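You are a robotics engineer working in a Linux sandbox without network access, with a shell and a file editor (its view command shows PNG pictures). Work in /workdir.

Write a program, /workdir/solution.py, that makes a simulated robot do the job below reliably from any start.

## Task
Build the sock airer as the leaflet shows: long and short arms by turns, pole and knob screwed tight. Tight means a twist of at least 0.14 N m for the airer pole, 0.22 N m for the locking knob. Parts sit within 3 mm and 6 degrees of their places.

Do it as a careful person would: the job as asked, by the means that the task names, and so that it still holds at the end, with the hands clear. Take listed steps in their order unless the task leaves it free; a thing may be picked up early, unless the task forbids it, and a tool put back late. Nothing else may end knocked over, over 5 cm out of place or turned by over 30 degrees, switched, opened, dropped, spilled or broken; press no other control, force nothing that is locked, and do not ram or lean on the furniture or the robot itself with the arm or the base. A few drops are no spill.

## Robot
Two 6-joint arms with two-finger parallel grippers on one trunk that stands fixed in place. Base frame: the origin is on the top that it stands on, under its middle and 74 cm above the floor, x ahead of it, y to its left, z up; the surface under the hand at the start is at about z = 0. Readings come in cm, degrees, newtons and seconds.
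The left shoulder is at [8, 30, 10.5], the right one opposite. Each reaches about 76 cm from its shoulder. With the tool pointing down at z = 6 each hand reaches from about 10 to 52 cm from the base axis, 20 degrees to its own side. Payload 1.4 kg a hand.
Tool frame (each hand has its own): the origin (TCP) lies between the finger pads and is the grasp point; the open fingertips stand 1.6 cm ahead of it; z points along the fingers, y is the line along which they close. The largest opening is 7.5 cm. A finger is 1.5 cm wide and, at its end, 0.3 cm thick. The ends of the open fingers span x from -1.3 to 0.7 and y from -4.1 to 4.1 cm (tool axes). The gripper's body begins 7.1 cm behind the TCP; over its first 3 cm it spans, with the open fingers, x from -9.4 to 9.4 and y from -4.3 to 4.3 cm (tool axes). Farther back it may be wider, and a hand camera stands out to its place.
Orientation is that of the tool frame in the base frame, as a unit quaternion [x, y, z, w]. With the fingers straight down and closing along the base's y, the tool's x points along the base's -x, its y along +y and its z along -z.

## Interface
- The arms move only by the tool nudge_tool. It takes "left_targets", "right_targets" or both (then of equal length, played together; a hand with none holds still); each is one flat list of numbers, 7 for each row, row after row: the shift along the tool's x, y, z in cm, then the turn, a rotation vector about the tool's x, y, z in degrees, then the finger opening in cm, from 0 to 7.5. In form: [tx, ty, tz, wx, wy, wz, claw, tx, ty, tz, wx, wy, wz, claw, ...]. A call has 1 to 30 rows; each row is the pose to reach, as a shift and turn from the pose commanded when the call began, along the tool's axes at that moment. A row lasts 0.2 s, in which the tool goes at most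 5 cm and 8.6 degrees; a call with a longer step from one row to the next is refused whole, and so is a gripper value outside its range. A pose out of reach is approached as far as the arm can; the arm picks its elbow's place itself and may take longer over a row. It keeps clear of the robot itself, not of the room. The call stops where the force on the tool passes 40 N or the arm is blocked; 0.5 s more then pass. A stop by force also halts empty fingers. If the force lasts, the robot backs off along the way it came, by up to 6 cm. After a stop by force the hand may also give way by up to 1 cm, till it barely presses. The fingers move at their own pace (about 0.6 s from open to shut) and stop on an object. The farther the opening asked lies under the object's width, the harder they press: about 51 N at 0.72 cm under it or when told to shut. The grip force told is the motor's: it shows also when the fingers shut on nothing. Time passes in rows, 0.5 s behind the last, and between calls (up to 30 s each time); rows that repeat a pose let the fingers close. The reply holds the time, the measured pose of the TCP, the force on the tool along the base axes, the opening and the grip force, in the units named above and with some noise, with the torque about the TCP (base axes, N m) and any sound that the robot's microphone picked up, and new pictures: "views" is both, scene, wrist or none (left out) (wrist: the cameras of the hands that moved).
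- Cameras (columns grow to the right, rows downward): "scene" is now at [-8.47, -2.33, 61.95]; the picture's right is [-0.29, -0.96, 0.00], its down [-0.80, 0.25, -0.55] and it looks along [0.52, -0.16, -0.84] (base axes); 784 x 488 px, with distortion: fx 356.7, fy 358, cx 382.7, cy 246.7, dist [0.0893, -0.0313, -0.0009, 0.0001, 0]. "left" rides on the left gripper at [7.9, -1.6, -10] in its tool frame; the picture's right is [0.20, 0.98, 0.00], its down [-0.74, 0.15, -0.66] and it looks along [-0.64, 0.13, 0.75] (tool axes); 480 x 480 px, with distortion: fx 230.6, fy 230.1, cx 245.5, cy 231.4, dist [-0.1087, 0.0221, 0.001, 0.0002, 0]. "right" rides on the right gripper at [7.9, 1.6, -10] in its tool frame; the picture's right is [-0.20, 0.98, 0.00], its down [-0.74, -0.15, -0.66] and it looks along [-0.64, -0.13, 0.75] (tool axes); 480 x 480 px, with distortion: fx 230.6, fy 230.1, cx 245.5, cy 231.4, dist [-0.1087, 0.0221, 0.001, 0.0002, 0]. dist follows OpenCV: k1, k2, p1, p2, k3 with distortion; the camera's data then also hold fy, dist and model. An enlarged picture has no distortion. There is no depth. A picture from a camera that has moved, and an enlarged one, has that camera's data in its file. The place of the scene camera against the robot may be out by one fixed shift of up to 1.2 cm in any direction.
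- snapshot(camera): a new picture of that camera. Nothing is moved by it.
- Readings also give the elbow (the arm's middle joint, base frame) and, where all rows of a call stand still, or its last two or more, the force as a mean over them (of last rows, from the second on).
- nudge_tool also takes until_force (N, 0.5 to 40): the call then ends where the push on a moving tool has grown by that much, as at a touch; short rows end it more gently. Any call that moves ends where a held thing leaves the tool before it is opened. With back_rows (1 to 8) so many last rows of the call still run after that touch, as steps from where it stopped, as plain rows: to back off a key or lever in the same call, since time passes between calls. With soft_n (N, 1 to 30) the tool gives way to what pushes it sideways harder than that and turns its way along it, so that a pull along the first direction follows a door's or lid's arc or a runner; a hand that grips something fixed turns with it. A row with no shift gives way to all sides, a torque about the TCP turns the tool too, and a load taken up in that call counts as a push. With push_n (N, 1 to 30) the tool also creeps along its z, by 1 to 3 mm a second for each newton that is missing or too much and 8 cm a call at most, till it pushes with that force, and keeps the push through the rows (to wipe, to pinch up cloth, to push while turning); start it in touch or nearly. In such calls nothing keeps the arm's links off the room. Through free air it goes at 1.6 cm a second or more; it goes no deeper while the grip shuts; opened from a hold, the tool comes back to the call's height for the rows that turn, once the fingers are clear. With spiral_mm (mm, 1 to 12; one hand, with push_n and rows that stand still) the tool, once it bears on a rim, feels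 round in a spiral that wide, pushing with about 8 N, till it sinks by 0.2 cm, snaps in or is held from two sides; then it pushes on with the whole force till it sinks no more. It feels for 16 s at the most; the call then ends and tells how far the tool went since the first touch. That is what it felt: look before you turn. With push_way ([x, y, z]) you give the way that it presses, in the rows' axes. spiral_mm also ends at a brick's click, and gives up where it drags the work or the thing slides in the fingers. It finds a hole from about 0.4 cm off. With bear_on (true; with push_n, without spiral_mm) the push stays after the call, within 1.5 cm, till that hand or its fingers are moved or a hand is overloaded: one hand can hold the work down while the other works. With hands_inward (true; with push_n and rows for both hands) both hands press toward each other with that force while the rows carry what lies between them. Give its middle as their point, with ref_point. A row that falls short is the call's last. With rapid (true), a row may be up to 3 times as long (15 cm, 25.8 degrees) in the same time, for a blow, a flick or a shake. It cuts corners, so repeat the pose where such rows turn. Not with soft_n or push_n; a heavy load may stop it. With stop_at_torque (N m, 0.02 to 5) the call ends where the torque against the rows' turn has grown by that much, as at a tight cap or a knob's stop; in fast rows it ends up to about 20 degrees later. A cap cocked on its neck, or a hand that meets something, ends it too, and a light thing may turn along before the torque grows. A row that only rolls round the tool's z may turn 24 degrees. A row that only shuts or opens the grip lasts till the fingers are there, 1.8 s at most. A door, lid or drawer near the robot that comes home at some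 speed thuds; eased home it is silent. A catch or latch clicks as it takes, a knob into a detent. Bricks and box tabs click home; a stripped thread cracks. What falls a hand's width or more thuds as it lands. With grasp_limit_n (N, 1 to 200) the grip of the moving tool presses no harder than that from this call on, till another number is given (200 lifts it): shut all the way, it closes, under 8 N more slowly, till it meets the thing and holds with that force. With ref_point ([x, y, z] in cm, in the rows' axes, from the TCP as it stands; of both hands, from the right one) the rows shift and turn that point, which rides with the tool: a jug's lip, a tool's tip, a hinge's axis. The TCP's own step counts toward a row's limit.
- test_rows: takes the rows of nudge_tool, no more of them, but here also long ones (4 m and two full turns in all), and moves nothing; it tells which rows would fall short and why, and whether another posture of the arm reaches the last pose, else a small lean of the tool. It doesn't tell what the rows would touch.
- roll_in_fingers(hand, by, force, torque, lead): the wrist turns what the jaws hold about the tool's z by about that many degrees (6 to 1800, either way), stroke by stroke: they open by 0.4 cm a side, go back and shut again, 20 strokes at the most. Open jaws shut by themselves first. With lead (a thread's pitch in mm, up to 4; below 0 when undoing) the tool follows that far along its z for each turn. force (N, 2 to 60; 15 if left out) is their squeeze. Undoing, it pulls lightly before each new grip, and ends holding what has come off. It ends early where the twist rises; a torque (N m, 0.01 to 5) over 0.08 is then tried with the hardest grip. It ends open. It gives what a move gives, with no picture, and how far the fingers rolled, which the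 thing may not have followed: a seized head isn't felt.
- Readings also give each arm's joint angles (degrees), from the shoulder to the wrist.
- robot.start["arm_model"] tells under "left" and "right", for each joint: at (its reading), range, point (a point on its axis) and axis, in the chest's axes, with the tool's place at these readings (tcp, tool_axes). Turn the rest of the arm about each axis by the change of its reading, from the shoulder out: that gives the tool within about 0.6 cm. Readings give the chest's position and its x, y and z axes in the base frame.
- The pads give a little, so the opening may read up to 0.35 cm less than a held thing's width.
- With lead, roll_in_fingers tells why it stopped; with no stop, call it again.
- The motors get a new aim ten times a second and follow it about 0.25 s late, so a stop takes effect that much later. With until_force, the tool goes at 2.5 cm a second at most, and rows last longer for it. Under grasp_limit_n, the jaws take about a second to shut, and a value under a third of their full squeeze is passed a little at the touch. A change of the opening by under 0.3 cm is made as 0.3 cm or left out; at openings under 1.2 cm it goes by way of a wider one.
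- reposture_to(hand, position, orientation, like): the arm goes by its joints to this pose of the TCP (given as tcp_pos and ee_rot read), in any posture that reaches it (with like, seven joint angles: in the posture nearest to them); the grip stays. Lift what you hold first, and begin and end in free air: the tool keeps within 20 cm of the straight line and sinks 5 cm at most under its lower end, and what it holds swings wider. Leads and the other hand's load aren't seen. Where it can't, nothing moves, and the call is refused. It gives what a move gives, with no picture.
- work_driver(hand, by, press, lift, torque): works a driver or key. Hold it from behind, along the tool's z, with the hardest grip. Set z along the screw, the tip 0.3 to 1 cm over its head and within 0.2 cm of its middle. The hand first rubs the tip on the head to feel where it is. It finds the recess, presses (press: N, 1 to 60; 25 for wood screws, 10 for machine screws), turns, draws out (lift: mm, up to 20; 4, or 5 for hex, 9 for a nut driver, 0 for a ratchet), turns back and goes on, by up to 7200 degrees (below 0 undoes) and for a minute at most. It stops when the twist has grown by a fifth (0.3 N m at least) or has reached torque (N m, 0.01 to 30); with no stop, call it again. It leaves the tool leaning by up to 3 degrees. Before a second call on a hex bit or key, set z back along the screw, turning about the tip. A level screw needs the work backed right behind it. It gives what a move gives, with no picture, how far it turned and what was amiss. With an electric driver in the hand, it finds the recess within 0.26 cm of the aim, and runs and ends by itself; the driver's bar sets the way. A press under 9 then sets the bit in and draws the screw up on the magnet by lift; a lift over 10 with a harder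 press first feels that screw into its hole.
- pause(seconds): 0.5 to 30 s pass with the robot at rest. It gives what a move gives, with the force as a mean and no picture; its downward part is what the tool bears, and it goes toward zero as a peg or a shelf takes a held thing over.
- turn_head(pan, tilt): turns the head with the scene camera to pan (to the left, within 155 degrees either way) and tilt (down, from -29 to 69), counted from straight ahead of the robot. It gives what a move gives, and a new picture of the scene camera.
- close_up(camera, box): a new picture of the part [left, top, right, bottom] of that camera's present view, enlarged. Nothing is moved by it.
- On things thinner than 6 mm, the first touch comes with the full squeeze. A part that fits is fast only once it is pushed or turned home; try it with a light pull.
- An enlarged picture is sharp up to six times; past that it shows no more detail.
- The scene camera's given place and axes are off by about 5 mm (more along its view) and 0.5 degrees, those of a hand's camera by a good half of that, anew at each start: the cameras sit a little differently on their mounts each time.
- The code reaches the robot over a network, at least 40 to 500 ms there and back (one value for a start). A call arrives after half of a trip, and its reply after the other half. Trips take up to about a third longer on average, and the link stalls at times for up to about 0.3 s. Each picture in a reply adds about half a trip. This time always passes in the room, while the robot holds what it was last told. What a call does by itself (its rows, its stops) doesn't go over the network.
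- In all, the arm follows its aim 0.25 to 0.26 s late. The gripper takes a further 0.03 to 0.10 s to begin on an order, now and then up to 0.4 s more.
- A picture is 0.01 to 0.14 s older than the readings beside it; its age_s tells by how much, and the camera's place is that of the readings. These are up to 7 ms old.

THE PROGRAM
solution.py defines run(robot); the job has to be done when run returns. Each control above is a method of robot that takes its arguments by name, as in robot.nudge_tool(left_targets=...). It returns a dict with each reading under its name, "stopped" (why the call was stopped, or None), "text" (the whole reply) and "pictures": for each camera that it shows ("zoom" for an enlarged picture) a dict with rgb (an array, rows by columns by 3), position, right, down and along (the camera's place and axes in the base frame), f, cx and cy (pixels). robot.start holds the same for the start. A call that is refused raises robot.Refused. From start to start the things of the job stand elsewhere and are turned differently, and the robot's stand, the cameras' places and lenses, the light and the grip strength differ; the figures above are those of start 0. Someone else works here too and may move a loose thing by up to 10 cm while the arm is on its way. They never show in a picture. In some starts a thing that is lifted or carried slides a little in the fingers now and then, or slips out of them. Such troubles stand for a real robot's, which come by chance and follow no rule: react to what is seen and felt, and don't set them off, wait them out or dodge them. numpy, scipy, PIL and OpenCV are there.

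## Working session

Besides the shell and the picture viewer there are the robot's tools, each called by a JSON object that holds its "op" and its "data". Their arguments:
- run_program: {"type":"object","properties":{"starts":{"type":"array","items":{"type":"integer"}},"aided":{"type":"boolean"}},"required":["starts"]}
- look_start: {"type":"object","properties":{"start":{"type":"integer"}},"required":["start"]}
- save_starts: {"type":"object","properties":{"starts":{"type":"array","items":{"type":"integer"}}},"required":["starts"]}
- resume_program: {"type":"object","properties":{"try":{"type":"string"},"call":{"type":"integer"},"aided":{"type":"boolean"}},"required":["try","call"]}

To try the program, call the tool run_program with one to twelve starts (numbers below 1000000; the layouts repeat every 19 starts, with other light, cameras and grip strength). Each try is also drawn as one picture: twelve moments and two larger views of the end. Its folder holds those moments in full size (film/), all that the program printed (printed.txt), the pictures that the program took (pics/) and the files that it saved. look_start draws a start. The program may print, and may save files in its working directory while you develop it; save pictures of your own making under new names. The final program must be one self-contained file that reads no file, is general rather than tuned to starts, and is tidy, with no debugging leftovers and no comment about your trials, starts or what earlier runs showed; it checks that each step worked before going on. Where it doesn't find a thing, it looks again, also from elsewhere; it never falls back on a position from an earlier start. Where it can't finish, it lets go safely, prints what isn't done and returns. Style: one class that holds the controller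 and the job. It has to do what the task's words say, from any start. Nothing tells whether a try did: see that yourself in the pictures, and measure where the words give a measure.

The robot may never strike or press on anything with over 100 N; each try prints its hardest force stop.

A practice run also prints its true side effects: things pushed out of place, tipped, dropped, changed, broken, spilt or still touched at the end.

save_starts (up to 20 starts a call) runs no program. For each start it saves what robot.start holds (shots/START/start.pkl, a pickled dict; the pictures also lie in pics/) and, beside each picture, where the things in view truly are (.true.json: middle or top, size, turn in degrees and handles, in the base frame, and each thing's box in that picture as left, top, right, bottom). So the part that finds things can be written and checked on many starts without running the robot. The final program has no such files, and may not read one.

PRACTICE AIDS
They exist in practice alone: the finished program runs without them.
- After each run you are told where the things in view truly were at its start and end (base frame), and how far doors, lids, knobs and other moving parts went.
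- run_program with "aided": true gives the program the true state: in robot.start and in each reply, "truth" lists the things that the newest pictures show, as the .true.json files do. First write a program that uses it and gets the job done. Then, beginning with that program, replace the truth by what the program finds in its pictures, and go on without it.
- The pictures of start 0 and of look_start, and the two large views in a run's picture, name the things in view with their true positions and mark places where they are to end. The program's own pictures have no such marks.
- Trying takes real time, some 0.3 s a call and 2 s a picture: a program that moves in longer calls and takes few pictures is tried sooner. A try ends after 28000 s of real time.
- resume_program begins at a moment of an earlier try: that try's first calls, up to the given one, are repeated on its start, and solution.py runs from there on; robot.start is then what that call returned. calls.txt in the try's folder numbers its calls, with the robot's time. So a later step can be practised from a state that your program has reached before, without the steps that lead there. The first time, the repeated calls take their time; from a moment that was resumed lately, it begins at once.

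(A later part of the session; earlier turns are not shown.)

```bash
cd /workdir/dev; cat p1_geometry.py
```

```text
"""Builds the sock airer: pole, hub, four long arms, four short arms, cover and knob.

The parts are found by fitting models of their edges to enlarged pictures. One Kalman filter
holds the poses of all parts and the errors of the arms and cameras, so every look also
calibrates the robot. Lengths are in cm; angles are in degrees unless they are rotation vectors.
"""
from contextlib import suppress
from copy import copy
from itertools import islice, product, takewhile
from types import SimpleNamespace

import cv2
import numpy as np
from numpy.linalg import inv, norm
from scipy.spatial import ConvexHull, cKDTree
from scipy.spatial.distance import cdist
from scipy.spatial.transform import Rotation

HANDS = ("left", "right")
OTHER = {"left": "right", "right": "left"}
JOINTS = [0, 1, 3, 4, 5, 6]
AHEAD = [0.0, 25.0, 73.0, 82.0, 90.0, 0.0]
UP = np.array([0.0, 0.0, 1.0])
OPEN = 7.5
CORE = 48
# The shares of its edges at which a part counts as seen, and as seen beyond doubt.
SEEN, SURE = 0.62, 0.85

# The bench (x and y) within its walls, and spheres (x, y, z, radius) round the head's post.
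BENCH = np.array([[-12.0, -92.0], [70.0, 46.0]])
POST = np.vstack([[0, 0, 0, 6], np.linspace([0, 0, 4, 4], [-16, 0, 56, 4], 12), [-12, 0, 62, 9]])
# Where the hands wait, and where they go to look for something: position and heading.
PARKS = {"left": ((33, 37, 19), 10), "right": ((-10, -66, 17), -114)}
OUTLOOKS = [("right", (36, -52, 14), 35), ("left", (42, 14, 13), -60),
            ("right", (14, -58, 14), -20), ("left", (22, 10, 13), -50)]
# How many of an arm's spheres, the last ones, stand for its links, and how many of those for its lower end.
LINKS, STUMP = 19, 12

# Heights on the parts, from each part's underside.
FOOT_BOSS, FOOT_TOP = 3.4, 4.56
POLE_SHOULDER, POLE_NECK, POLE_TOP = 13.0, 17.64, 18.84
HUB_SILL, HUB_TOP = 2.15, 3.14
COVER_FLANGE, COVER_TOP = 0.31, 1.22
KNOB_TOP = 3.1
# An arm's origin is the top of its root end; x runs along it.
ARM_BAR, ARM_TAB, ARM_WIDTH = 1.185, 3.08, 0.862
ARM_LENGTH = {"long": 14.185, "short": 10.75}
ARM_ROOT = 1.26
RACK_TOP = 4.2


def handling(point, depth, width, gape, tilts, base, seat, rim, clear, aside, tip=(0, 0, 0)):
    """The pads take a part round point, depth ahead of the TCP, opened to gape and at one of the tilts.
    It sits on its base at the height seat. Its tip meets the rim of its place this far over the seat,
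    and is brought there at the height clear, the hand turned by aside from its line of reach."""
    return SimpleNamespace(**locals())


ARM = handling((4.8, 0, -0.6), 0.6, 0.88, 2.6, (30, 35), "hub", HUB_SILL + ARM_BAR, 2.885, 4.5, 32,
               tip=(0.39, 0, -ARM_TAB))
HANDLING = {
    "pole": handling((0, 0, 12.0), 0.0, 2.5, 6.5, (35,), "foot", FOOT_BOSS, 1.16, 3.5, 50),
    "hub": handling((0, 0, 1.7), 0.7, 5.75, OPEN, (35, 30, 40), "pole", POLE_SHOULDER, 4.64, 7.0, -13),
    "long": ARM,
    "short": ARM,
    "cover": handling((0, 0, 1.38), 0.9, 3.0, 4.5, (35, 30, 40), "pole", 16.45, 1.19, 3.6, -13),
    "knob": handling((0, 0, 2.25), 0.9, 3.35, 6.0, (40, 36), "pole", 17.68, 1.16, 2.4, 40),
}
# Other ways to hold the round parts: height of the pads, depth, width, least and greatest tilt from above.
SPARE_HOLDS = {
    "pole": [(height, 0.9, 2.5, 50, 130) for height in (1.5, 5.0, 8.5, 12.0)],
    "hub": [(1.6, 0.7, 5.75, 0, 180)],
    "cover": [(1.38, 0.9, 3.0, 0, 40), (0.15, 1.0, 5.78, 140, 180)],
    "knob": [(2.25, 0.9, 3.35, 0, 130), (0.65, 1.1, 2.18, 130, 180)],
}
# What it costs to set a part down and take it anew, to hand it over, and to have no plan for a better hold.
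RETAKE, HANDOVER, NO_PLAN = 3, 5, 12
# Pitch in cm, and the twist in N m that counts as tight.
THREADS = {"pole": (0.125, 0.14), "knob": (0.1, 0.22)}
ARMS = [f"{kind} {k}" for kind in ("long", "short") for k in range(1, 5)]
ORDER = ["pole", "hub", *ARMS, "cover", "knob"]


# ---------------------------------------------------------------- poses

def unit(v):
    return v / norm(v, axis=-1, keepdims=True)


def rot(vector):
    return cv2.Rodrigues(np.asarray(vector, float))[0]


def pose(rotation=None, position=(0, 0, 0)):
    m = np.eye(4)
    if rotation is not None:
        m[:3, :3] = rotation
    m[:3, 3] = position
    return m


def shift(x=0.0, y=0.0, z=0.0):
    return pose(None, (x, y, z))


def turn(axis, degrees):
    return pose(rot(np.eye(3)["xyz".index(axis)] * np.radians(degrees)))


def from_step(step):
    """Pose from a rotation vector and a shift."""
    return pose(rot(step[:3]), step[3:])


def to_step(m):
    return np.r_[Rotation.from_matrix(m[:3, :3]).as_rotvec(), m[:3, 3]]


def apply(m, points):
    return np.asarray(points, float) @ m[:3, :3].T + m[:3, 3]


def adjoint(m):
    r = m[:3, :3]
    return np.block([[r, 0 * r], [np.cross(m[:3, 3], r.T).T, r]])


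def heading(m):
    return np.degrees(np.arctan2(m[1, 0], m[0, 0]))


def lean(m):
    return np.degrees(np.arccos(np.clip(m[2, 2], -1, 1)))


def wrap(angle, period=360.0):
    return (angle + period / 2) % period - period / 2


def upright(position, yaw=0.0):
    return shift(*position) @ turn("z", yaw)


def pointing(position, direction):
    """A frame whose z axis has this direction."""
    return pose(Rotation.align_vectors([direction], [UP])[0].as_matrix(), position)


def tool_pose(position, yaw, tilt):
    """Fingers down, swung forward by tilt toward the heading yaw, closing across it."""
    return upright(position, yaw) @ turn("y", 180 - tilt)


def tool_yaw(m):
    return np.degrees(np.arctan2(-m[0, 1], m[1, 1]))


def arc(start, axis, degrees, rise=0.0):
    """Poses that take start round the z axis of the frame axis."""
    count = int(abs(degrees) // 6) + 1
    return [axis @ upright((0, 0, rise * t), degrees * t) @ inv(axis) @ start
            for t in np.arange(1, count + 1) / count]


def between(a, b, t):
    spin = to_step(inv(a) @ b)[:3]
    return pose(a[:3, :3] @ rot(spin * t), a[:3, 3] + t * (b[:3, 3] - a[:3, 3]))


# How an arm lies in its pocket while nothing holds it down.
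SAG = shift(0.06, 0, 0.07) @ turn("y", 2)


# ---------------------------------------------------------------- models of the parts
# A shape has edge samples (point, tangent, normals of both faces) and convex solids (planes).

def hull(points):
    return np.unique(np.round(ConvexHull(points).equations, 6), axis=0)


def box(x, y, z):
    return hull([[a, b, c] for a in x for b in y for c in z])


def circle(count):
    a = np.arange(count) * 2 * np.pi / count
    return np.c_[np.cos(a), np.sin(a)]


def loft(outline, profile):
    """A solid made by scaling an outline along a profile of (scale, z)."""
    v = np.array([[[s * x, s * y, z] for x, y in outline] for s, z in profile])
    after = np.roll(v, -1, 1)
    side = unit(np.cross(after[:-1] - v[:-1], v[1:] - v[:-1]))
    cap = np.zeros_like(v[:1]) + UP
    faces = np.concatenate([-cap, side, cap])
    lines = np.vstack([np.dstack([v, after, faces[:-1], faces[1:]]).reshape(-1, 12),
                       np.dstack([v[:-1], v[1:], side, np.roll(side, 1, 1)]).reshape(-1, 12)])
    counts = np.maximum(1, np.round(norm(lines[:, 3:6] - lines[:, :3], axis=1) / 0.14).astype(int))
    t = np.concatenate([(np.arange(n) + 0.5) / n for n in counts])[:, None]
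    lines = np.repeat(lines, counts, 0)
    run = lines[:, 3:6] - lines[:, :3]
    edges = np.hstack([lines[:, :3] + t * run, unit(run), lines[:, 6:]])
    return edges, hull(v[:, ::1 + len(outline) // 24].reshape(-1, 3))


def lathe(*profile):
    return loft(circle(64), profile)


def rounded(radius, z, fillet):
    return [(radius - fillet * (1 - np.cos(a)), z - fillet * (1 - np.sin(a)))
            for a in np.radians([0, 25, 50, 75])]


def part_of(piece, low=-np.inf, high=np.inf):
    edges, solid = piece
    return edges[(edges[:, 2] > low + 1e-6) & (edges[:, 2] < high - 1e-6)], solid


def bore(radius, length):
    """The two mouths of a hole along z."""
    edges = lathe((radius, 0), (radius, length))[0]
    edges[:, [6, 7, 9, 10]] *= -1
    return edges[np.abs(edges[:, 5]) < 0.5], None


def underside(outline):
    return part_of(loft(outline, [(1, 0), (1, 1)]), high=0.01)[0], None


def make_shape(pieces, colour, fillet=0.0, period=0):
    """period is the turn about z after which the part looks the same (0: round, 360: never).
    cloud holds points near the surface; sketch has CORE points inside and then the outermost ones."""
    edges = np.vstack([e for e, _ in pieces])
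    solids = [s for _, s in pieces if s is not None]
    low, high = edges[:, :3].min(0), edges[:, :3].max(0)
    grid = np.stack(np.meshgrid(*map(np.linspace, low + 0.1, high - 0.1, (2 + (high - low) / 0.45).astype(int))), -1)
    rng = np.random.default_rng(0)
    grid = rng.permutation(grid.reshape(-1, 3))
    outermost = edges[np.unique((edges[:, :3] / (high - low) @ rng.normal(size=(3, 70))).argmax(0)), :3]
    depth = np.min([(grid @ planes[:, :3].T + planes[:, 3]).max(1) for planes in solids], 0)
    return SimpleNamespace(edges=edges, solids=solids, colour=colour, fillet=fillet, period=period,
                           cloud=grid[np.abs(depth + 0.15) < 0.3],
                           sketch=np.vstack([grid[depth <= np.percentile(depth[depth < 0], 70)][:CORE], outermost]),
                           middle=(low + high) / 2, radius=norm(edges[:, :3] - (low + high) / 2, axis=1).max())


def prism(outline, width):
    """An outline in x and z, drawn out along y."""
    edges, planes = loft(outline, [(1, -width / 2), (1, width / 2)])
    stand = turn("x", 90)[:3, :3].T
    return (edges.reshape(-1, 4, 3) @ stand).reshape(-1, 12), np.c_[planes[:, :3] @ stand, planes[:, 3]]


def slab(x, z, width):
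    return prism([(x[0], z[0]), (x[1], z[0]), (x[1], z[1]), (x[0], z[1])], width)


def hub_shape():
    half, radius, pocket = 0.497, 2.888, 2.083
    rim = np.sqrt(radius ** 2 - half ** 2)
    tooth = np.array([[half / np.tan(np.pi / 8), half], [rim, half], radius * circle(16)[1],
                      turn("z", 45)[:2, :2] @ [rim, -half]])
    sill = np.array([[pocket, -half], [rim, -half], [rim, half], [pocket, half]])
    pieces = [part_of(lathe((1.219, HUB_SILL), (1.219, HUB_TOP)), low=HUB_SILL), bore(0.629, HUB_TOP)]
    pieces.append(underside(1.219 * circle(64)))
    outline = []
    for k in range(8):
        spin = turn("z", 45 * k)[:2, :2].T
        outline += list(tooth[1:] @ spin)
        pieces.append(part_of(loft(tooth @ spin, [(1, HUB_SILL), (1, HUB_TOP)]), low=HUB_SILL))
        pieces.append((part_of(loft(sill @ spin, [(1, 2), (1, HUB_SILL)]), low=HUB_SILL - 0.01)[0], None))
        pieces += [underside(tooth @ spin), underside(sill @ spin)]
    pieces.append(part_of(loft(outline, [(1, 0), (1, HUB_SILL)]), high=HUB_SILL))
    return make_shape(pieces, "dark", fillet=0.016, period=45)


def arm_shape(length, colour):
    tab = [(0, 0), (0, 0.15 - ARM_TAB), (0.15, -ARM_TAB), (0.637, -ARM_TAB), (0.787, 0.15 - ARM_TAB)]
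    lip = [(length, 0.68), (length - 0.475, 0.68), (length - 0.99, 0)]
    bar = [(0, 0), (0, -ARM_BAR), (length, -ARM_BAR), (length, 0)]
    edges = prism(tab + [(0.787, -ARM_BAR), bar[2]] + lip, ARM_WIDTH)[0]
    solids = [(edges[:0], prism(outline, ARM_WIDTH)[1]) for outline in (tab + [(0.787, 0)], bar, [bar[3]] + lip)]
    return make_shape([(edges, None), *solids], colour, fillet=0.036, period=360)


def make_shapes():
    lobes = circle(48) * (1 - 0.0325 * (1 - np.cos(np.arange(48) * np.pi / 3)))[:, None]
    return {
        "foot": make_shape([
            lathe((8.217, 0), (8.497, 0.28), *rounded(8.497, 1.325, 0.3), (1.59, 2.36)),
            lathe((1.59, 2.36), *rounded(1.59, FOOT_BOSS, 0.15)),
            lathe((0.392, FOOT_BOSS), (0.392, FOOT_TOP - 0.127), (0.265, FOOT_TOP))], "white"),
        "pole": make_shape([
            lathe((1.254, 0), *rounded(1.254, POLE_SHOULDER, 0.11)),
            lathe((0.6, POLE_SHOULDER), (0.6, POLE_NECK - 0.12), (0.48, POLE_NECK)),
            lathe((0.278, POLE_NECK), (0.278, POLE_TOP - 0.1), (0.18, POLE_TOP))], "white"),
        "cover": make_shape([
            lathe((2.888, 0), (2.888, COVER_FLANGE)),
            lathe((1.494, COVER_FLANGE), (1.494, COVER_TOP)), bore(0.629, COVER_TOP)], "white", fillet=0.018),
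        "knob": make_shape([
            lathe((1.088, 0), (1.088, 1.564)),
            loft(lobes, [(1.762, 1.564), *rounded(1.762, 2.815, 0.273), (0.8, 3.055), (0.1, KNOB_TOP)])],
            "blue", period=45),
        "hub": hub_shape(),
        "long": arm_shape(ARM_LENGTH["long"], "blue"),
        "short": arm_shape(ARM_LENGTH["short"], "white"),
        "rack": make_shape([slab((0.7, 10.4), (0, 1), 19.2), slab((2.3, 3.0), (1, 3.1), 17.2),
                            slab((8.8, 9.5), (1, 3.1), 17.2)], "wood", period=360),
        "board": make_shape([slab((-4, 4), (0, 0.8), 22)], "wood", period=360),
        "leaflet": make_shape([prism([(0, 0.3), (0.5, 0), (15.6, 26.2), (15.1, 26.5)], 42),
                               (np.zeros((0, 12)), slab((0.5, 19.3), (0, 0.3), 42)[1])], "paper", period=360),
    }


def gripper_solids(opening):
    """The fingers and the gripper's body in the tool frame, a little oversize."""
    finger = np.array([[0.9, -0.05, 1.8], [-1.0, -0.05, 1.8], [0.9, 0.35, 1.8], [-1.0, 0.35, 1.8],
                       [0.5, 2.7, -4.6], [0.9, -0.05, -6.6], [0.9, 2.7, -6.6], [-6.5, -0.05, -6.6],
                       [-4.5, 2.7, -6.6]]) + [0, opening / 2, 0]
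    return [hull(finger), hull(finger * [1, -1, 1]), box((-9, 0.9), (-5, 5), (-16, -5.9))]


def gripper_spheres(opening, camera):
    """Spheres round the fingers (the first 20), the gripper's body and its camera, in the tool frame."""
    finger = np.array([[0.4, 0.15, 1.3, 0.3], [-0.5, 0.15, 1.3, 0.3], [0.2, 0.3, 0.2, 0.5], [-1.0, 0.3, 0.1, 0.5],
                       [0, 0.6, -1.3, 0.8], [-1.7, 0.6, -1.4, 0.8], [-0.4, 1.0, -3.2, 1.2], [-2.7, 1.0, -3.4, 1.2],
                       [-0.7, 1.2, -5.2, 1.5], [-3.8, 1.2, -5.4, 1.5]]) + [0, opening / 2, 0, 0]
    body = [[x, y, -8.3, 2.0] for x in (-7.3, -4.3, -1.0) for y in (-3.2, 0, 3.2)]
    stalk = np.linspace([*camera + [0.3, 0, -0.5], 1.9], [1.0, 0, -12.5, 1.3], 4)
    return np.vstack([finger, finger * [1, -1, 1, 1], body, stalk, [-4.4, 0, -12.3, 3.2], [-4.4, 0, -16.6, 3.3]])


def placed(m, spheres):
    return np.c_[apply(m, spheres[:, :3]), spheres[:, 3]]


def clearance(some, others):
    """The gap from each of some spheres to the nearest of the others."""
    return (cdist(some[:, :3], others[:, :3]) - others[:, 3]).min(1) - some[:, 3]


def make_holds(kind):
    """All ways to hold a part, each with the tool's pose on it. From a proper one it can be fitted."""
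    how, holds = HANDLING[kind], []

    def add(pads, depth, width, gape, cost, proper=False):
        tool = pads @ shift(z=-depth)
        holds.append(SimpleNamespace(pose=tool, approach=tool, depth=depth, width=width, gape=gape,
                                     cost=cost, proper=proper))

    for rank, tilt in enumerate(how.tilts):
        for yaw in range(0, 360, 360 if kind in ARM_LENGTH else 45 if kind == "hub" else 15):
            add(tool_pose(how.point, yaw, tilt), how.depth, how.width, how.gape, rank / 10, proper=True)
    for height, depth, width, least, most in SPARE_HOLDS.get(kind, ()):
        for tilt, yaw in product({*range(least, most + 1, 10)}, range(0, 360, 15)):
            for sign in (1, -1) if tilt % 180 else (1,):
                add(tool_pose((0, 0, height), yaw, sign * tilt), depth, width, min(width + 1.7, OPEN),
                    0.2 * (sign < 0))
    if kind in ARM_LENGTH:
        stations = [x for x in (2.0, 4.4, 6.5, 8.2, 9.0, 12.0) if x < ARM_LENGTH[kind] - 1.7]
        for x, roll, yaw, tilt in product(stations, range(0, 360, 90), (0, 180), (-30, -15, 0, 15, 30, 42)):
            width, thickness = (ARM_BAR, ARM_WIDTH) if roll % 180 else (ARM_WIDTH, ARM_BAR)
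            add(shift(x, 0, -ARM_BAR / 2) @ turn("x", roll) @ tool_pose((0, 0, 0), yaw, tilt),
                1.72 - thickness / 2 + 0.5 * np.tan(np.radians(abs(tilt))), width, width + 1.8,
                abs(tilt) / 100 + abs(x - 6.5) / 30)
    return holds


def slanted(hold, place):
    """Ways to come at a hold askew. A narrow, loose part turns into line as the fingers shut."""
    pads = place @ hold.pose @ shift(z=hold.depth)
    level = inv(place) @ upright(pads[:3, 3], tool_yaw(pads))
    for roll, yaw in product((0, -17, 17), (0, -28, 28)) if hold.width < 4 else ():
        other, rise = copy(hold), (hold.gape / 2 - 0.6) * np.radians(abs(roll))
        other.approach = level @ upright((0, 0, rise), yaw) @ turn("x", roll) @ inv(level) @ hold.pose
        other.cost += abs(roll) / 17 + abs(yaw) / 56
        yield other


def lowest(shape, m):
    return apply(m, shape.edges[::3, :3])[:, 2].min()


def laid(shape, lie):
    """The part in this attitude on the bench, its middle over the origin."""
    return shift(*-apply(lie, shape.middle)[:2], -lowest(shape, lie)) @ lie


def tumbles(kind):
    """The attitudes in which a part comes to rest, the upright one first."""
    if kind in ARM_LENGTH:
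        slope = np.degrees(1 / (ARM_LENGTH[kind] - 0.5))
        return [turn("y", (ARM_TAB - ARM_BAR) * slope), turn("x", 90), turn("x", -90),
                turn("y", -0.68 * slope) @ turn("x", 180)]
    return [turn("y", tilt) for tilt in
            {"pole": (0, 90), "hub": (0, 180, 90), "cover": (0, 180), "knob": (0, 180, 90, 69)}[kind]]


def turnovers(kind):
    """Turns of a part about its centre that give the attitudes for which it is easily mistaken."""
    if kind in ARM_LENGTH:
        spins = [turn("x", roll) for roll in range(0, 360, 45)]
    else:
        spins = [np.eye(4)] + [turn(axis, tilt) for axis in "xy" for tilt in (-30, 30)]
    return [turn("y", flip) @ spin for flip in (0, 180) for spin in spins]


# ---------------------------------------------------------------- pictures

def camera_pose(picture):
    axes = np.c_[picture["right"], picture["down"], picture["along"]]
    return pose(Rotation.from_matrix(axes).as_matrix(), picture["position"])


def project(picture, points):
    """Pixels of points given in the camera's frame."""
    depth = np.maximum(points[..., 2], 0.1)
    x, y = points[..., 0] / depth, points[..., 1] / depth
    if "dist" in picture:
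        k1, k2, p1, p2, _ = picture["dist"]
        r2 = np.minimum(x * x + y * y, 3)
        gain = 1 + k1 * r2 + k2 * r2 * r2
        x, y = (x * gain + 2 * p1 * x * y + p2 * (r2 + 2 * x * x),
                y * gain + p1 * (r2 + 2 * y * y) + 2 * p2 * x * y)
    return np.stack([picture["f"] * x + picture["cx"], picture.get("fy", picture["f"]) * y + picture["cy"]], -1)


def hidden(planes, eye, points):
    """Which lines of sight pass through a convex solid."""
    rays = points - eye
    slope = rays @ planes[:, :3].T
    cross = -(planes[:, :3] @ eye + planes[:, 3]) / np.where(np.abs(slope) < 1e-9, 1e-9, slope)
    enter = np.where(slope <= -1e-9, cross, 0).max(1, initial=0)
    leave = np.where(slope > -1e-9, cross, 1).min(1, initial=1)
    return (leave - enter) * norm(rays, axis=1) > 0.12


def contour(shape, seen_from, picture, screens=()):
    """Points and tangents of the edges that show. seen_from: the part in the camera's frame;
    screens: (solids, their frame in the camera's) of whatever may be in front."""
    eye = inv(seen_from)[:3, 3]
    e = shape.edges
    sight = eye - e[:, :3]
    front, back = (sight * e[:, 6:9]).sum(1) > 0, (sight * e[:, 9:]).sum(1) > 0
    sharp = (e[:, 6:9] * e[:, 9:]).sum(1) < 0.75
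    keep = np.flatnonzero((front != back) | (sharp & front))
    local = apply(seen_from, e[keep, :3])
    pixels = project(picture, local)
    inside = (local[:, 2] > 1) & (pixels > 4).all(1) & (pixels < np.array(picture["rgb"].shape[1::-1]) - 5).all(1)
    keep, pixels = keep[inside], pixels[inside]
    for solids, frame in [(shape.solids, seen_from), *screens]:
        back_to = inv(frame)
        points = apply(back_to @ seen_from, e[keep, :3])
        for planes in solids:
            shown = ~hidden(planes, back_to[:3, 3], points)
            keep, pixels, points = keep[shown], pixels[shown], points[shown]
    keep = keep[np.unique(np.round(pixels / 3) @ [1, 4096], return_index=True)[1]]
    e, sight = e[keep], sight[keep]
    bisector = e[:, 6:9] + e[:, 9:]
    graze = unit(np.cross(e[:, 3:6], sight))
    graze *= np.sign((graze * bisector).sum(1, keepdims=True))
    outward = np.where((front != back)[keep, None], graze, unit(bisector))
    inset = outward - 2 * bisector / np.maximum((bisector ** 2).sum(1, keepdims=True), 2)
    return e[:, :3] + shape.fillet * sharp[keep, None] * inset, e[:, 3:6]


def outline_pixels(points, tangents, seen_from, picture):
    """Pixels of edge points, their normals, and how they move along those with the part's pose."""
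    local = apply(seen_from, points)
    pixels = project(picture, local)
    slopes = np.stack([project(picture, local + 1e-3 * a) - pixels for a in seen_from[:3, :3].T], 2) / 1e-3
    along = unit(np.einsum("nij,nj->ni", slopes, tangents) + 1e-9)
    normals = np.c_[-along[:, 1], along[:, 0]]
    pull = np.einsum("ni,nij->nj", normals, slopes)
    return pixels, normals, np.c_[np.cross(points, pull), pull]


def rarity(normals):
    """Weights for edge points that make the few across a slender part count as much as the many along it."""
    weights = (normals @ inv(normals.T @ normals + 8 * np.eye(2)) * normals).sum(1)
    return weights / weights.sum()


def find_edges(image, pixels, normals, reach):
    """Offset to the likeliest edge along each normal, and whether there is one."""
    steps = np.arange(-reach - 3, reach + 4)
    aside = np.c_[-normals[:, 1], normals[:, 0]][:, None, None] * np.linspace(-3, 3, 5)[:, None]
    grid = pixels[:, None, None] + normals[:, None, None] * steps[:, None, None] + aside
    grid = grid.astype(np.float32).reshape(len(pixels), -1, 2)
    strip = cv2.remap(image, grid[..., 0], grid[..., 1], cv2.INTER_LINEAR, borderMode=cv2.BORDER_REPLICATE)
    strip = strip.reshape(len(pixels), len(steps), 5, 3).mean(2)
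    slope = norm(2 * (strip[:, 3:-1] - strip[:, 1:-3]) + strip[:, 4:] - strip[:, :-4], axis=2) / 8
    middle, steps = slope[:, 1:-1], steps[3:-3]
    peaks = (middle >= slope[:, :-2]) & (middle > slope[:, 2:]) & (middle > 2)
    merit = peaks * np.sqrt(middle) * np.exp(-0.5 * (steps / (0.6 * reach)) ** 2)
    best, rows = merit.argmax(1), np.arange(len(pixels))
    before, top, after = (slope[rows, best + k] for k in range(3))
    fine = np.clip(0.5 * (before - after) / np.minimum(before - 2 * top + after, -1e-6), -0.5, 0.5)
    return steps[best] + fine, merit[rows, best] > 0


def edge_distances(rgb):
    """For each of 12 directions, every pixel's distance to an edge that runs that way."""
    smooth = cv2.GaussianBlur(rgb, (0, 0), 1.2)
    dx, dy = cv2.Sobel(smooth, cv2.CV_16S, 1, 0), cv2.Sobel(smooth, cv2.CV_16S, 0, 1)
    edges = cv2.Canny(dx, dy, 14, 28, L2gradient=True) > 0
    channel = np.hypot(dx, dy).argmax(2)[..., None]
    angle = np.arctan2(np.take_along_axis(dy, channel, 2), np.take_along_axis(dx, channel, 2))[..., 0]
    return np.stack([cv2.distanceTransform(
        np.uint8(~(edges & (np.abs(np.sin(angle - k * np.pi / 12)) < 0.26))), cv2.DIST_L2, 3) for k in range(12)])


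def search_pose(points, tangents, seen_from, spread, picture):
    """Annealed random search for the step (in the part's frame, within the covariance spread)
    that lays the edges onto the picture's. Gives that step and its merit."""
    if "distances" not in picture:
        picture["distances"] = edge_distances(picture["rgb"])
    distances, rng = picture["distances"], np.random.default_rng(0)
    normals = outline_pixels(points, tangents, seen_from, picture)[1]
    chosen = np.searchsorted(np.cumsum(rarity(normals)), (np.arange(150) + 0.5) / 150)
    points, normals = points[chosen], normals[chosen]
    direction = np.round(np.arctan2(normals[:, 1], normals[:, 0]) / (np.pi / 12)).astype(int) % 12
    root = np.linalg.cholesky(spread + 1e-9 * np.eye(6))
    size = np.array(distances.shape[:0:-1])

    def pixels(trials):
        steps = trials @ root.T
        moved = points @ Rotation.from_rotvec(steps[:, :3]).as_matrix().transpose(0, 2, 1) + steps[:, None, 3:]
        return project(picture, apply(seen_from, moved))

    sway = (pixels(0.01 * np.eye(6)) - pixels(np.zeros((1, 6)))).reshape(6, -1) / 0.01
    sway = sway @ sway.T / len(points)
    blur = max(np.sqrt(np.trace(sway)) / 5, 2)
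    trials = 1.3 * rng.normal(size=(1500, 6))
    while True:
        at = np.round(pixels(trials)).astype(int)
        clipped = np.clip(at, 0, size - 1)
        gap = distances[direction, clipped[..., 1], clipped[..., 0]]
        merit = ((at == clipped).all(2) / (1 + (gap / blur) ** 2)).mean(1) - 0.003 * (trials ** 2).sum(1)
        best = trials[np.argsort(-merit)[:60]]
        if blur < 1.6:
            return root @ best[0], merit.max()
        blur *= 0.84
        jitter = np.linalg.cholesky(inv(6 * np.eye(6) + sway / (0.6 * blur) ** 2))
        trials = np.vstack([best, np.repeat(best, 12, 0) + rng.normal(size=(720, 6)) @ jitter.T])


def colour_maps(rgb):
    """How much each pixel looks like wood and like each colour of the things."""
    def ramp(values, low, high):
        return np.clip((values - low) / (high - low), 0, 1)

    smooth = cv2.GaussianBlur(rgb.astype(np.float32), (0, 0), 0.6)
    warmth = (smooth[..., 0] - smooth[..., 2]) / (smooth[..., 0] + smooth[..., 2] + 10)
    brown, light = warmth >= min(0.25, np.percentile(warmth, 90)), smooth.mean(2)
    warmth += 0.4 - np.median(warmth[brown])
    wood, blue = ramp(warmth, 0.18, 0.28), ramp(-warmth, 0.05, 0.2)
    grey, pale = 1 - wood - blue, ramp(light / np.median(light[brown]), 0.8, 1.05)
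    return {"wood": wood, "blue": blue, "white": grey * pale, "dark": grey * (1 - pale),
            "paper": grey * ramp(light / np.percentile(light, 98.5), 0.72, 0.85)}


def bench_map(wood):
    """The pixels within the outline of the large wooden areas."""
    outlines = cv2.findContours(np.uint8(wood > 0.5), cv2.RETR_EXTERNAL, cv2.CHAIN_APPROX_SIMPLE)[0]
    large = [outline for outline in outlines if cv2.contourArea(outline) > 0.015 * wood.size]
    mask = np.zeros(wood.shape, np.uint8)
    return cv2.fillConvexPoly(mask, cv2.convexHull(np.vstack(large)), 1) if large else mask


def sample(image, pixels):
    at = np.round(pixels).astype(int)
    clipped = np.clip(at, 0, np.array(image.shape[::-1]) - 1)
    return image[clipped[..., 1], clipped[..., 0]] * (at == clipped).all(-1)


def likeness(picture, inside, around, sketches):
    """For sketches in the camera's frame: the mean of one map over each and of another round it."""
    pixels = project(picture, sketches)
    ways = circle(12)
    corners = np.take_along_axis(pixels, (pixels @ ways.T).argmax(1)[..., None], 1)
    corners += ways * (1.5 + picture["f"] * 0.4 / sketches[:, :1, 2:])
    sides = np.roll(corners, 1, 1) - corners
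    ring = np.mean([sample(around, corners + t * sides) for t in (0.1, 0.3, 0.5, 0.7, 0.9)], 0)
    return sample(inside, pixels[:, :CORE]).mean(1) + np.average(ring, 1, norm(sides, axis=2))


def kind_of(name):
    return name.split()[0]


def sigmas(tilt, yaw, across, height):
    """Standard deviations of a pose, as a step."""
    return np.r_[np.radians([tilt, tilt, yaw]), across, across, height]


class Setback(Exception):
    """A step did not work out."""
```

```bash
cd /workdir/dev; cat p2_core.py
```

```text
class SockAirer:
    """The robot's controller and the job."""

    SLACK = sigmas(0.2, 0.2, 0.07, 0.07)

    def __init__(self, robot):
        self.robot = robot
        self.now = robot.start
        self.lenses = dict(robot.start["pictures"])
        self.shapes = make_shapes()
        self.holds = {kind: make_holds(kind) for kind in HANDLING}
        self.parts = {}
        self.seats = {}
        self.done = set()
        self.refuted = []
        self.slots = {}
        self.x = np.zeros(0)
        self.cov = np.zeros((0, 0))
        self.arms = {}
        for hand in HANDS:
            self.add_arm(hand)
        self.add_state("scene", sigmas(0.5, 0.5, 0.8, 1.0))
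        self.first_cov = self.cov.copy()
        self.stances = self.sample_stances()

    # ------------------------------------------------------------ the arms' geometry

    def add_arm(self, hand):
        """Sets up an arm and its errors. These may be large, but nearly cancel at the fingertips straight ahead."""
        model, chest = self.now["arm_model"][hand], np.array(self.now["chest position"])
        arm = self.arms[hand] = SimpleNamespace(
            zero=np.array(model["at"])[JOINTS], limits=np.array(model["range"])[JOINTS],
            points=np.array(model["point"])[JOINTS] + chest, axes=unit(np.array(model["axis"])[JOINTS]),
            tool=pose(Rotation.from_matrix(np.transpose(model["tool_axes"])).as_matrix(), model["tcp"] + chest),
            angles=np.array(AHEAD), read=self.read_pose(hand), grip=OPEN, hold=None, barred=[])
        arm.limits[2, 0] = 20
        arm.unfolded = self.unfold(hand, arm.tool)
        arm.senses = np.sign(wrap(self.unfold(hand, self.forward(hand, arm.zero + 5)[0]) - arm.unfolded))
        arm.mount = inv(arm.read) @ camera_pose(self.lenses[hand])
        self.add_state(hand + " base", sigmas(0.8, 0.5, 4, 4))
        self.add_state(hand + " joints", np.radians([0.7, 0.7, 1, 3.5, 3, 3]))
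        self.add_state(hand + " gains", np.full(6, 0.007))
        self.add_state(hand + " slack", self.SLACK)
        self.add_state(hand + " mount", sigmas(0.3, 0.3, 0.15, 0.25))
        tips = adjoint(inv(self.forward(hand, arm.angles)[0]))[3:] @ self.frame(hand)[1]
        self.cov = self.solve(self.x, tips, np.eye(3) / 0.55 ** 2, np.zeros(3))
        arm.angles = np.array(self.now[hand + "_joint angles"])[JOINTS]

    def read_pose(self, hand):
        return pose(Rotation.from_quat(self.now[hand + "_ee_rot"]).as_matrix(), self.now[hand + "_tcp_pos"])

    def forward(self, hand, angles):
        """The tool's pose at these joint angles, and the joints' points and axes."""
        arm, chain, points, axes = self.arms[hand], np.eye(4), [], []
        for point, axis, angle in zip(arm.points, arm.axes, np.radians(angles - arm.zero)):
            points.append(apply(chain, point))
            axes.append(chain[:3, :3] @ axis)
            spin = rot(axis * angle)
            chain = chain @ pose(spin, point - spin @ point)
        return chain @ arm.tool, np.array(points), np.array(axes)

    def joint_errors(self, hand, angles):
        return (np.degrees(self.state(hand + " joints"))
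                + self.state(hand + " gains") * (angles - self.arms[hand].zero))

    def unfold(self, hand, tools):
        """The joints' angles for tool poses, each but for a constant; NaN where a pose is out of reach.
        Points in the plane of the arm are complex numbers."""
        arm = self.arms[hand]
        base, shoulder, elbow, knuckle = arm.points[:4]
        yaw, roll = apply(inv(arm.tool), arm.points[4:])

        def wrist_of(tool):
            place = tool[..., :3, :] @ [*roll[:2], yaw[2], 1] - base
            outward = unit(place * [1, 1, 0])
            across = np.cross(UP, outward)
            pivot = np.cross(across, tool[..., :3, 2])
            plane = outward + 1j * UP
            return plane, across, pivot, (place * plane).sum(-1), (unit(pivot) * plane).sum(-1)

        plane, _, _, place, facing = wrist_of(arm.tool)
        shoulder, elbow, knuckle = (np.array([shoulder, elbow, knuckle]) - base) @ plane
        upper, fore, last = abs(elbow - shoulder), abs(knuckle - elbow), (place - knuckle) / facing
        plane, across, pivot, place, facing = wrist_of(tools)
        span = place - last * facing - shoulder
        cosine = (abs(span) ** 2 - upper ** 2 - fore ** 2) / (2 * upper * fore)
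        bend = np.arccos(np.where(abs(cosine) < 1, cosine, np.nan))
        rise = np.angle(span) + np.arctan2(fore * np.sin(bend), upper + fore * np.cos(bend))
        x, y, z = np.moveaxis(tools[..., :3, :3], -1, 0)
        return np.degrees(np.stack([
            np.arctan2(plane[..., 1].real, plane[..., 0].real), -rise, bend, rise - bend - np.angle(facing),
            np.arctan2(norm(pivot, axis=-1), (across * z).sum(-1)),
            -np.arctan2((pivot * y).sum(-1), (pivot * x).sum(-1))], -1))

    def inverse(self, hand, goals):
        """Joint readings that truly put the tool at poses, and the degrees left to the nearest limit."""
        arm = self.arms[hand]
        goals = inv(self.base_error(hand)) @ goals @ inv(from_step(self.state(hand + " slack")))
        middle = arm.limits.mean(1)
        angles = middle + wrap((self.unfold(hand, goals) - arm.unfolded) * arm.senses + arm.zero - middle)
        angles -= self.joint_errors(hand, angles) / (1 + self.state(hand + " gains"))
        room = np.minimum(angles - arm.limits[:, 0], arm.limits[:, 1] - angles).min(-1)
        return np.nan_to_num(angles), np.nan_to_num(room, nan=-90.0)

    def sample_stances(self, count=150000):
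        """Random poses between the arms that the left hand can take up."""
        rng = np.random.default_rng(0)
        tools = np.tile(np.eye(4), (count, 1, 1))
        tools[:, :3, :3] = Rotation.random(count, random_state=rng).as_matrix()
        tools[:, :3, 3] = rng.uniform((12, -16, 7), (50, 24, 36), (count, 3))
        return tools[np.minimum(*(self.inverse("left", tools @ shift(z=-back))[1] for back in (0, 8))) > 8]

    def base_error(self, hand):
        base = shift(*self.arms[hand].points[0])
        return base @ from_step(self.state(hand + " base")) @ inv(base)

    def bearing(self, hand, position):
        offset = np.asarray(position)[:2] - self.arms[hand].points[0, :2]
        return np.degrees(np.arctan2(offset[1], offset[0]))

    # ------------------------------------------------------------ the filter

    def add_state(self, name, sigma):
        """Starts a block of six unknowns afresh."""
        if name not in self.slots:
            self.slots[name] = slice(len(self.x), len(self.x) + 6)
            self.x, self.cov = np.pad(self.x, (0, 6)), np.pad(self.cov, (0, 6))
        at = self.slots[name]
        self.x[at] = self.cov[at] = self.cov[:, at] = 0
        self.loosen(name, sigma)

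    def loosen(self, name, sigma, axes=np.eye(4)):
        """Adds doubt to a block; for a part it may be given in other axes that ride on it."""
        at, root = self.slots[name], adjoint(axes) * sigma
        if name in self.parts and not self.parts[name].shape.period:
            root[2] = 0
        self.cov[at, at] += root @ root.T

    def mistrust(self):
        """Puts the calibration in doubt again, as a wrong fit may have spoilt it."""
        errors = slice(len(self.first_cov))
        self.cov[errors, errors] += 0.3 ** 2 * self.first_cov

    def belief(self):
        return self.x.copy(), self.cov.copy(), dict(self.slots), {n: copy(p) for n, p in self.parts.items()}

    def believe(self, belief):
        self.x, self.cov, self.slots, self.parts = belief

    def state(self, name):
        return self.x[self.slots[name]]

    def put(self, name, parent, relative, sigma=np.zeros(6)):
        """Notes a part as standing free (parent None), in a hand or on another part."""
        self.parts[name] = SimpleNamespace(shape=self.shapes[kind_of(name)], parent=parent, pose=relative)
        self.add_state(name, sigma)

    def forget(self, name):
        """Drops what is known of a part, and of those on it."""
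        del self.parts[name]
        self.done.discard(name)
        for other in [other for other, part in self.parts.items() if part.parent == name]:
            self.forget(other)

    def frame(self, name):
        """True pose of a hand, camera or part, and its twist for each unknown."""
        twists = np.zeros((6, len(self.x)))
        if name is None:
            return np.eye(4), twists
        if name in HANDS:
            arm, base = self.arms[name], self.base_error(name)
            tool, points, axes = self.forward(name, arm.angles + self.joint_errors(name, arm.angles))
            joints = adjoint(base) @ np.vstack([axes.T, np.cross(points, axes).T])
            twists[:, self.slots[name + " base"]] = adjoint(base @ shift(*arm.points[0]))
            twists[:, self.slots[name + " joints"]] = joints
            twists[:, self.slots[name + " gains"]] = joints * np.radians(arm.angles - arm.zero)
            before, own = base @ tool @ inv(self.forward(name, arm.angles)[0]) @ arm.read, name + " slack"
        elif name == "scene camera":
            before, own = camera_pose(self.lenses["scene"]), "scene"
        elif name.endswith(" camera"):
            hand = name.split()[0]
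            before, twists = self.frame(hand)
            before, own = before @ self.arms[hand].mount, hand + " mount"
        else:
            before, twists = self.frame(self.parts[name].parent)
            before, own = before @ self.parts[name].pose, name
        result = before @ from_step(self.state(own))
        twists[:, self.slots[own]] = adjoint(result)
        return result, twists

    def where(self, name):
        return self.frame(name)[0]

    def relation(self, name, viewer):
        """A frame as seen from another, and its step (in its own axes) for each unknown."""
        (part, part_twists), (eye, eye_twists) = self.frame(name), self.frame(viewer)
        return inv(eye) @ part, adjoint(inv(part)) @ (part_twists - eye_twists)

    def solve(self, prior, slopes, weight, pull):
        """Kalman step for the evidence exp(pull.s - s.weight.s / 2) on the steps s = slopes (x - self.x)."""
        gain = self.cov @ slopes.T @ inv(np.eye(len(pull)) + weight @ slopes @ self.cov @ slopes.T)
        self.x = prior + gain @ (pull + weight @ slopes @ (self.x - prior))
        cov = self.cov - gain @ weight @ slopes @ self.cov
        return (cov + cov.T) / 2

    def screens(self, camera, name):
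        """What may hide the part from the camera."""
        back = inv(self.where(camera + " camera"))
        found = [(gripper_solids(self.now[h + "_opening"]), back @ self.where(h)) for h in HANDS]
        shape = self.parts[name].shape
        target = apply(back @ self.where(name), shape.middle)
        for other, part in self.parts.items():
            frame = back @ self.where(other)
            middle = apply(frame, part.shape.middle)
            nearest = target * np.clip(middle @ target / (target @ target), 0, 1)
            if other != name and norm(middle - nearest) < part.shape.radius + shape.radius:
                found.append((part.shape.solids, frame))
        return found

    def edges_of(self, name, camera, picture):
        seen_from = self.relation(name, camera + " camera")[0]
        return contour(self.parts[name].shape, seen_from, picture, self.screens(camera, name))

    def lock_on(self, camera, picture, names, prior):
        """Coarse search, part by part, for a start of the fine fit."""
        cov = self.cov
        for name in names:
            shape = self.parts[name].shape
            seen_from, slopes = self.relation(name, camera + " camera")
            spread = slopes @ self.cov @ slopes.T
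            points, tangents = self.edges_of(name, camera, picture)
            if len(points) < 25:
                continue
            sway = outline_pixels(points, tangents, seen_from, picture)[2]
            if np.percentile(((sway @ spread) * sway).sum(1), 80) < 1.5 ** 2:
                continue
            step, merit = search_pose(points, tangents, seen_from, spread, picture)
            if shape.period == 45 and spread[2, 2] > np.radians(8) ** 2:
                screens = self.screens(camera, name)
                narrow = np.diag([1, 1, np.radians(5) / np.sqrt(spread[2, 2]), 1, 1, 1])
                for yaw in (-18, -9, 0, 9, 18):
                    start = seen_from @ turn("z", yaw)
                    back = adjoint(turn("z", -yaw)) @ narrow
                    edges = contour(shape, start, picture, screens)
                    other, better = search_pose(*edges, start, back @ spread @ back.T, picture)
                    if better > merit:
                        step, merit = to_step(turn("z", yaw) @ from_step(other)), better
            weight = sway.T @ sway * 3 / len(sway)
            self.cov = self.solve(self.x, slopes, weight, weight @ step)
        self.cov = cov

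    def fit(self, camera, picture, names, need=0.4):
        """Fits the parts to a picture. The first must match well enough, or nothing is changed.
        Gives the share of each part's edges that was found."""
        prior, image = self.x.copy(), picture["rgb"].astype(np.float32)
        self.lock_on(camera, picture, names, prior)
        shares, cov, edges = dict.fromkeys(names, 0.0), self.cov, {}
        for lap, reach in enumerate((7, 5, 4, 4, 3, 3)):
            if lap in (0, 3):
                edges = {n: self.edges_of(n, camera, picture) for n in names
                         if lap == 0 or shares[n] > 0.6 * need}
                edges = {n: e for n, e in edges.items() if len(e[0]) >= 25}
            if names[0] not in edges:
                break
            slopes, weight, pull = [], np.zeros((6 * len(edges),) * 2), []
            for k, (name, (points, tangents)) in enumerate(edges.items()):
                seen_from, slope = self.relation(name, camera + " camera")
                pixels, normals, sway = outline_pixels(points, tangents, seen_from, picture)
                offsets, found = find_edges(image, pixels, normals, reach)
                blur = 0.4 ** 2 + (0.008 * norm(sway[:, 3:], axis=1)) ** 2
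                trust = found / (1 + offsets ** 2 / (blur + (reach / 5) ** 2)) / blur * min(0.25, 40 / len(points))
                shares[name] = rarity(normals) @ (found & (np.abs(offsets) < 0.6 + np.sqrt(blur)))
                weight[6 * k:6 * k + 6, 6 * k:6 * k + 6] = sway.T @ (trust[:, None] * sway)
                pull.append(sway.T @ (trust * offsets))
                slopes.append(slope)
            cov = self.solve(prior, np.vstack(slopes), weight, np.concatenate(pull))
        change = self.x - prior
        surprise = np.sqrt(change @ np.linalg.solve(self.cov + 1e-12 * np.eye(len(change)), change))
        self.note(camera, picture, shares, surprise)
        if names[0] not in edges or shares[names[0]] < need or surprise > 7 + len(edges):
            self.x = prior
            return {}
        self.cov = cov
        for name, part in self.parts.items():
            part.pose = part.pose @ from_step(self.state(name))
            self.x[self.slots[name]] = 0
        return {n: s for n, s in shares.items() if s >= need}

    def note(self, *what):
        pass

    def enlarge(self, camera, points, margin):
        """An enlarged picture round these points, or None where they are out of view."""
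        lens = self.lenses[camera]
        local = apply(inv(self.where(camera + " camera")), np.atleast_2d(points))
        pixels = project(lens, local)
        size = np.array(lens["rgb"].shape[1::-1])
        pad = lens["f"] * margin / np.maximum(local[:, 2:], 3)
        low, high = np.maximum((pixels - pad).min(0), 0), np.minimum((pixels + pad).max(0), size)
        if (high - low).min() < 12:
            return None
        half = np.maximum(high - low, size / 6) / 2
        middle = np.clip((low + high) / 2, half, size - half)
        window = [int(round(v)) for v in np.r_[middle - half, middle + half]]
        picture = self.robot.close_up(camera=camera, box=window)["pictures"]["zoom"]
        if camera in HANDS:
            self.arms[camera].read = camera_pose(picture) @ inv(self.arms[camera].mount)
        return picture

    def look(self, camera, names, points=None, margin=1.0, need=0.4):
        """Fits the parts to an enlarged picture of the points, or else of the whole first part."""
        if points is None:
            points = apply(self.where(names[0]), self.parts[names[0]].shape.edges[::20, :3])
        picture = self.enlarge(camera, points, margin)
        return {} if picture is None else self.fit(camera, picture, names, need)

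    # ------------------------------------------------------------ moving

    def take_readings(self, reply):
        self.now = reply
        for hand, arm in self.arms.items():
            angles = np.array(reply[hand + "_joint angles"])[JOINTS]
            travel = norm(angles - arm.angles)
            arm.angles, arm.read = angles, self.read_pose(hand)
            if travel > 0.15:
                keep, at = np.exp(-0.01 - travel / 50), self.slots[hand + " slack"]
                self.x[at] *= keep
                self.cov[at] *= keep
                self.cov[:, at] *= keep
                self.loosen(hand + " slack", self.SLACK * np.sqrt(1 - keep ** 2))

    def play(self, hand, postures, grip=None, **options):
        """Takes the arm through these joint readings, a row each. Tells whether a rise of the torque ended it."""
        arm = self.arms[hand]
        arm.grip = arm.grip if grip is None else grip
        start, reads = arm.read, [self.forward(hand, angles)[0] for angles in postures]
        for first in range(0, len(reads), 30):
            steps = [to_step(inv(start) @ read) for read in reads[first:first + 30]]
            targets = [round(float(v), 4) for step in steps for v in (*step[3:], *np.degrees(step[:3]), arm.grip)]
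            start = reads[first + len(steps) - 1]
            self.take_readings(self.robot.nudge_tool(**{hand + "_targets": targets}, **options))
            if self.now["stopped"]:
                if "torque" in self.now["stopped"] and "stop_at_torque" in options:
                    return True
                raise Setback(f"the {hand} arm was {self.now['stopped']}")
            if "out of reach" in self.now["text"] and norm((arm.read - start)[:3, 3]) > 1:
                arm.barred.append(postures[-1])
                raise Setback(f"the {hand} arm fell short")
        return False

    @staticmethod
    def pace(poses, speed, spin):
        """Places along a path (in counts of its legs) that lie a row apart, with a soft start and end."""
        steps = [to_step(inv(a) @ b) for a, b in zip(poses, poses[1:])]
        marks = np.cumsum([0] + [max(norm(s[3:]) / speed, np.degrees(norm(s[:3])) / spin, 1e-6) for s in steps])
        count = int(np.ceil(marks[-1] + (1.4 if marks[-1] > 0.6 else 0)))
        strides = np.minimum(1, 0.4 * np.minimum(np.arange(1, count + 1), np.arange(count, 0, -1)))
        return np.interp(np.cumsum(strides) / strides.sum() * marks[-1], marks, np.arange(len(poses)))

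    def move(self, hand, *goals, speed=2.0, spin=7.5, **options):
        """Takes the tool straight through true poses; speed and spin are for a row."""
        poses, rows = [self.where(hand), *goals], []
        for place in self.pace(poses, speed, spin):
            leg = min(int(place), len(goals) - 1)
            rows.append(between(poses[leg], poses[leg + 1], place - leg))
        postures, room = self.inverse(hand, np.array(rows))
        if room.min() < -2:
            raise Setback(f"the {hand} hand can't reach that far")
        return self.play(hand, postures, **options)

    def held(self, hand):
        return next((name for name, part in self.parts.items() if part.parent == hand), None)

    def gripper(self, hand, opening):
        return gripper_spheres(opening, self.arms[hand].mount[:3, 3])

    def body(self, hand, angles, opening, ignore=()):
        """Spheres round the gripper and what it holds, and then round the arm down to its base."""
        tool, points, _ = self.forward(hand, angles + self.joint_errors(hand, angles))
        near = self.gripper(hand, opening)
        if self.held(hand) not in (None, *ignore):
            part = self.parts[self.held(hand)]
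            near = np.vstack([near, np.c_[apply(part.pose, part.shape.cloud[:60]), np.full(60, 0.3)]])
        return placed(self.base_error(hand), np.vstack([
            placed(tool, near), [*points[4], 3.2], np.linspace([*points[3], 4.2], [*points[2], 4.6], 6),
            np.linspace([*points[2], 4.6], [*points[1], 4.6], 8), [*points[0], 5.5],
            [[points[0, 0], points[0, 1] + y, 0, 6] for y in (-6, 0, 6)]]))

    def gauge(self, hand, ignore=(), parked=False):
        """A function of a posture: the gaps from its spheres to all things, and to the bench.
        The other arm counts where it is, or where it will be once it is parked."""
        clouds = [apply(self.where(name), part.shape.cloud) for name, part in self.parts.items()
                  if name not in ignore and part.parent not in HANDS]
        things, other, robot = cKDTree(np.vstack([[0, 0, 0], *clouds]), balanced_tree=False), OTHER[hand], POST
        if other not in ignore:
            posture = self.inverse(other, tool_pose(*PARKS[other], 20))[0] if parked else self.arms[other].angles
            robot = np.vstack([POST, self.body(other, posture, self.now[other + "_opening"], ignore) + [0, 0, 0, 1.5]])

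        def gaps(angles, opening):
            spheres = self.body(hand, angles, opening, ignore)
            at, radii = spheres[:, :3], spheres[:, 3]
            near = np.min([things.query(at, distance_upper_bound=7.5)[0] - radii,
                           (BENCH[1] - at[:, :2]).min(1) - radii, clearance(spheres, robot) - 1.8], 0)
            near[:-LINKS] = np.minimum(near[:-LINKS], clearance(spheres[:-LINKS], spheres[-STUMP:]))
            return np.array([near, at[:, 2] - radii])
        return gaps

    def route(self, hand, end, opening):
        """Joint readings along a short, clear way to end. Only near its ends does the hand come close to things."""
        start, gaps, limits = self.arms[hand].angles, self.gauge(hand), self.arms[hand].limits
        ends = np.array([gaps(start, opening), gaps(end, opening)]) - 0.25
        growth = np.r_[np.full(ends.shape[-1] - LINKS, 0.05), np.zeros(LINKS)]
        rng = np.random.default_rng(len(self.arms[hand].barred))

        def free(angles):
            need = ends + norm([start, end] - angles, axis=1)[:, None, None] * growth
            return (gaps(angles, opening) >= np.minimum(need.min(0), margin)).all()

        def advance(tree, target):
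            way = min(tree, key=lambda way: norm(way[-1] - target))
            line = np.linspace(way[-1], target, int(norm(target - way[-1]) / 2.5) + 2)[1:]
            tree.append(way + list(takewhile(free, line)))
            return tree[-1]

        for margin, lap in product((2.8, 1.2, 0.1), range(500)):
            if lap == 0:
                trees = [[start]], [[end]]
            stray = rng.normal(size=6) * [15, 16, 20, 25, 15, 20] + [0, -8, -14, 0, 0, 0]
            target = np.clip(start + rng.uniform() * (end - start) + (lap / 100) ** 0.4 * stray, *(limits + [4, -4]).T)
            way = advance(trees[lap % 2], target)
            rest = advance(trees[1 - lap % 2], way[-1])
            if norm(rest[-1] - way[-1]) < 1e-6:
                break
        else:
            raise Setback(f"there is no clear way for the {hand} hand")
        path = np.array(way + rest[-2::-1])[::-1 if lap % 2 else 1]
        for _ in range(160 if lap else 0):
            first, last = np.sort(rng.integers(len(path), size=2))
            piece = path[first:last + 1]
            tauter = piece + (np.linspace(piece[0], piece[-1], len(piece)) - piece) * (rng.uniform(size=6) < 0.7)
            if all(map(free, rng.permutation(tauter[1:-1]))):
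                piece[:] = tauter
        return path

    def travel(self, hand, goal, grip=None):
        """Takes the tool to a true pose round whatever is in the way."""
        end, room = self.inverse(hand, goal)
        if room < 0:
            raise Setback(f"the {hand} hand can't reach that far")
        if grip is not None and abs(grip - self.arms[hand].grip) > 0.3:
            self.set_grip(hand, grip)
        path = self.route(hand, end, self.now[hand + "_opening"])
        places = self.pace([self.forward(hand, angles)[0] for angles in path], 3.2, 7.0)
        self.play(hand, np.transpose([np.interp(places, np.arange(len(path)), joint) for joint in path.T]))

    def set_grip(self, hand, opening, force=None):
        self.arms[hand].grip = opening
        options = {} if force is None else {"grasp_limit_n": force}
        self.take_readings(self.robot.nudge_tool(**{hand + "_targets": [0, 0, 0, 0, 0, 0, opening]}, **options))
        return self.now[hand + "_opening"]
```

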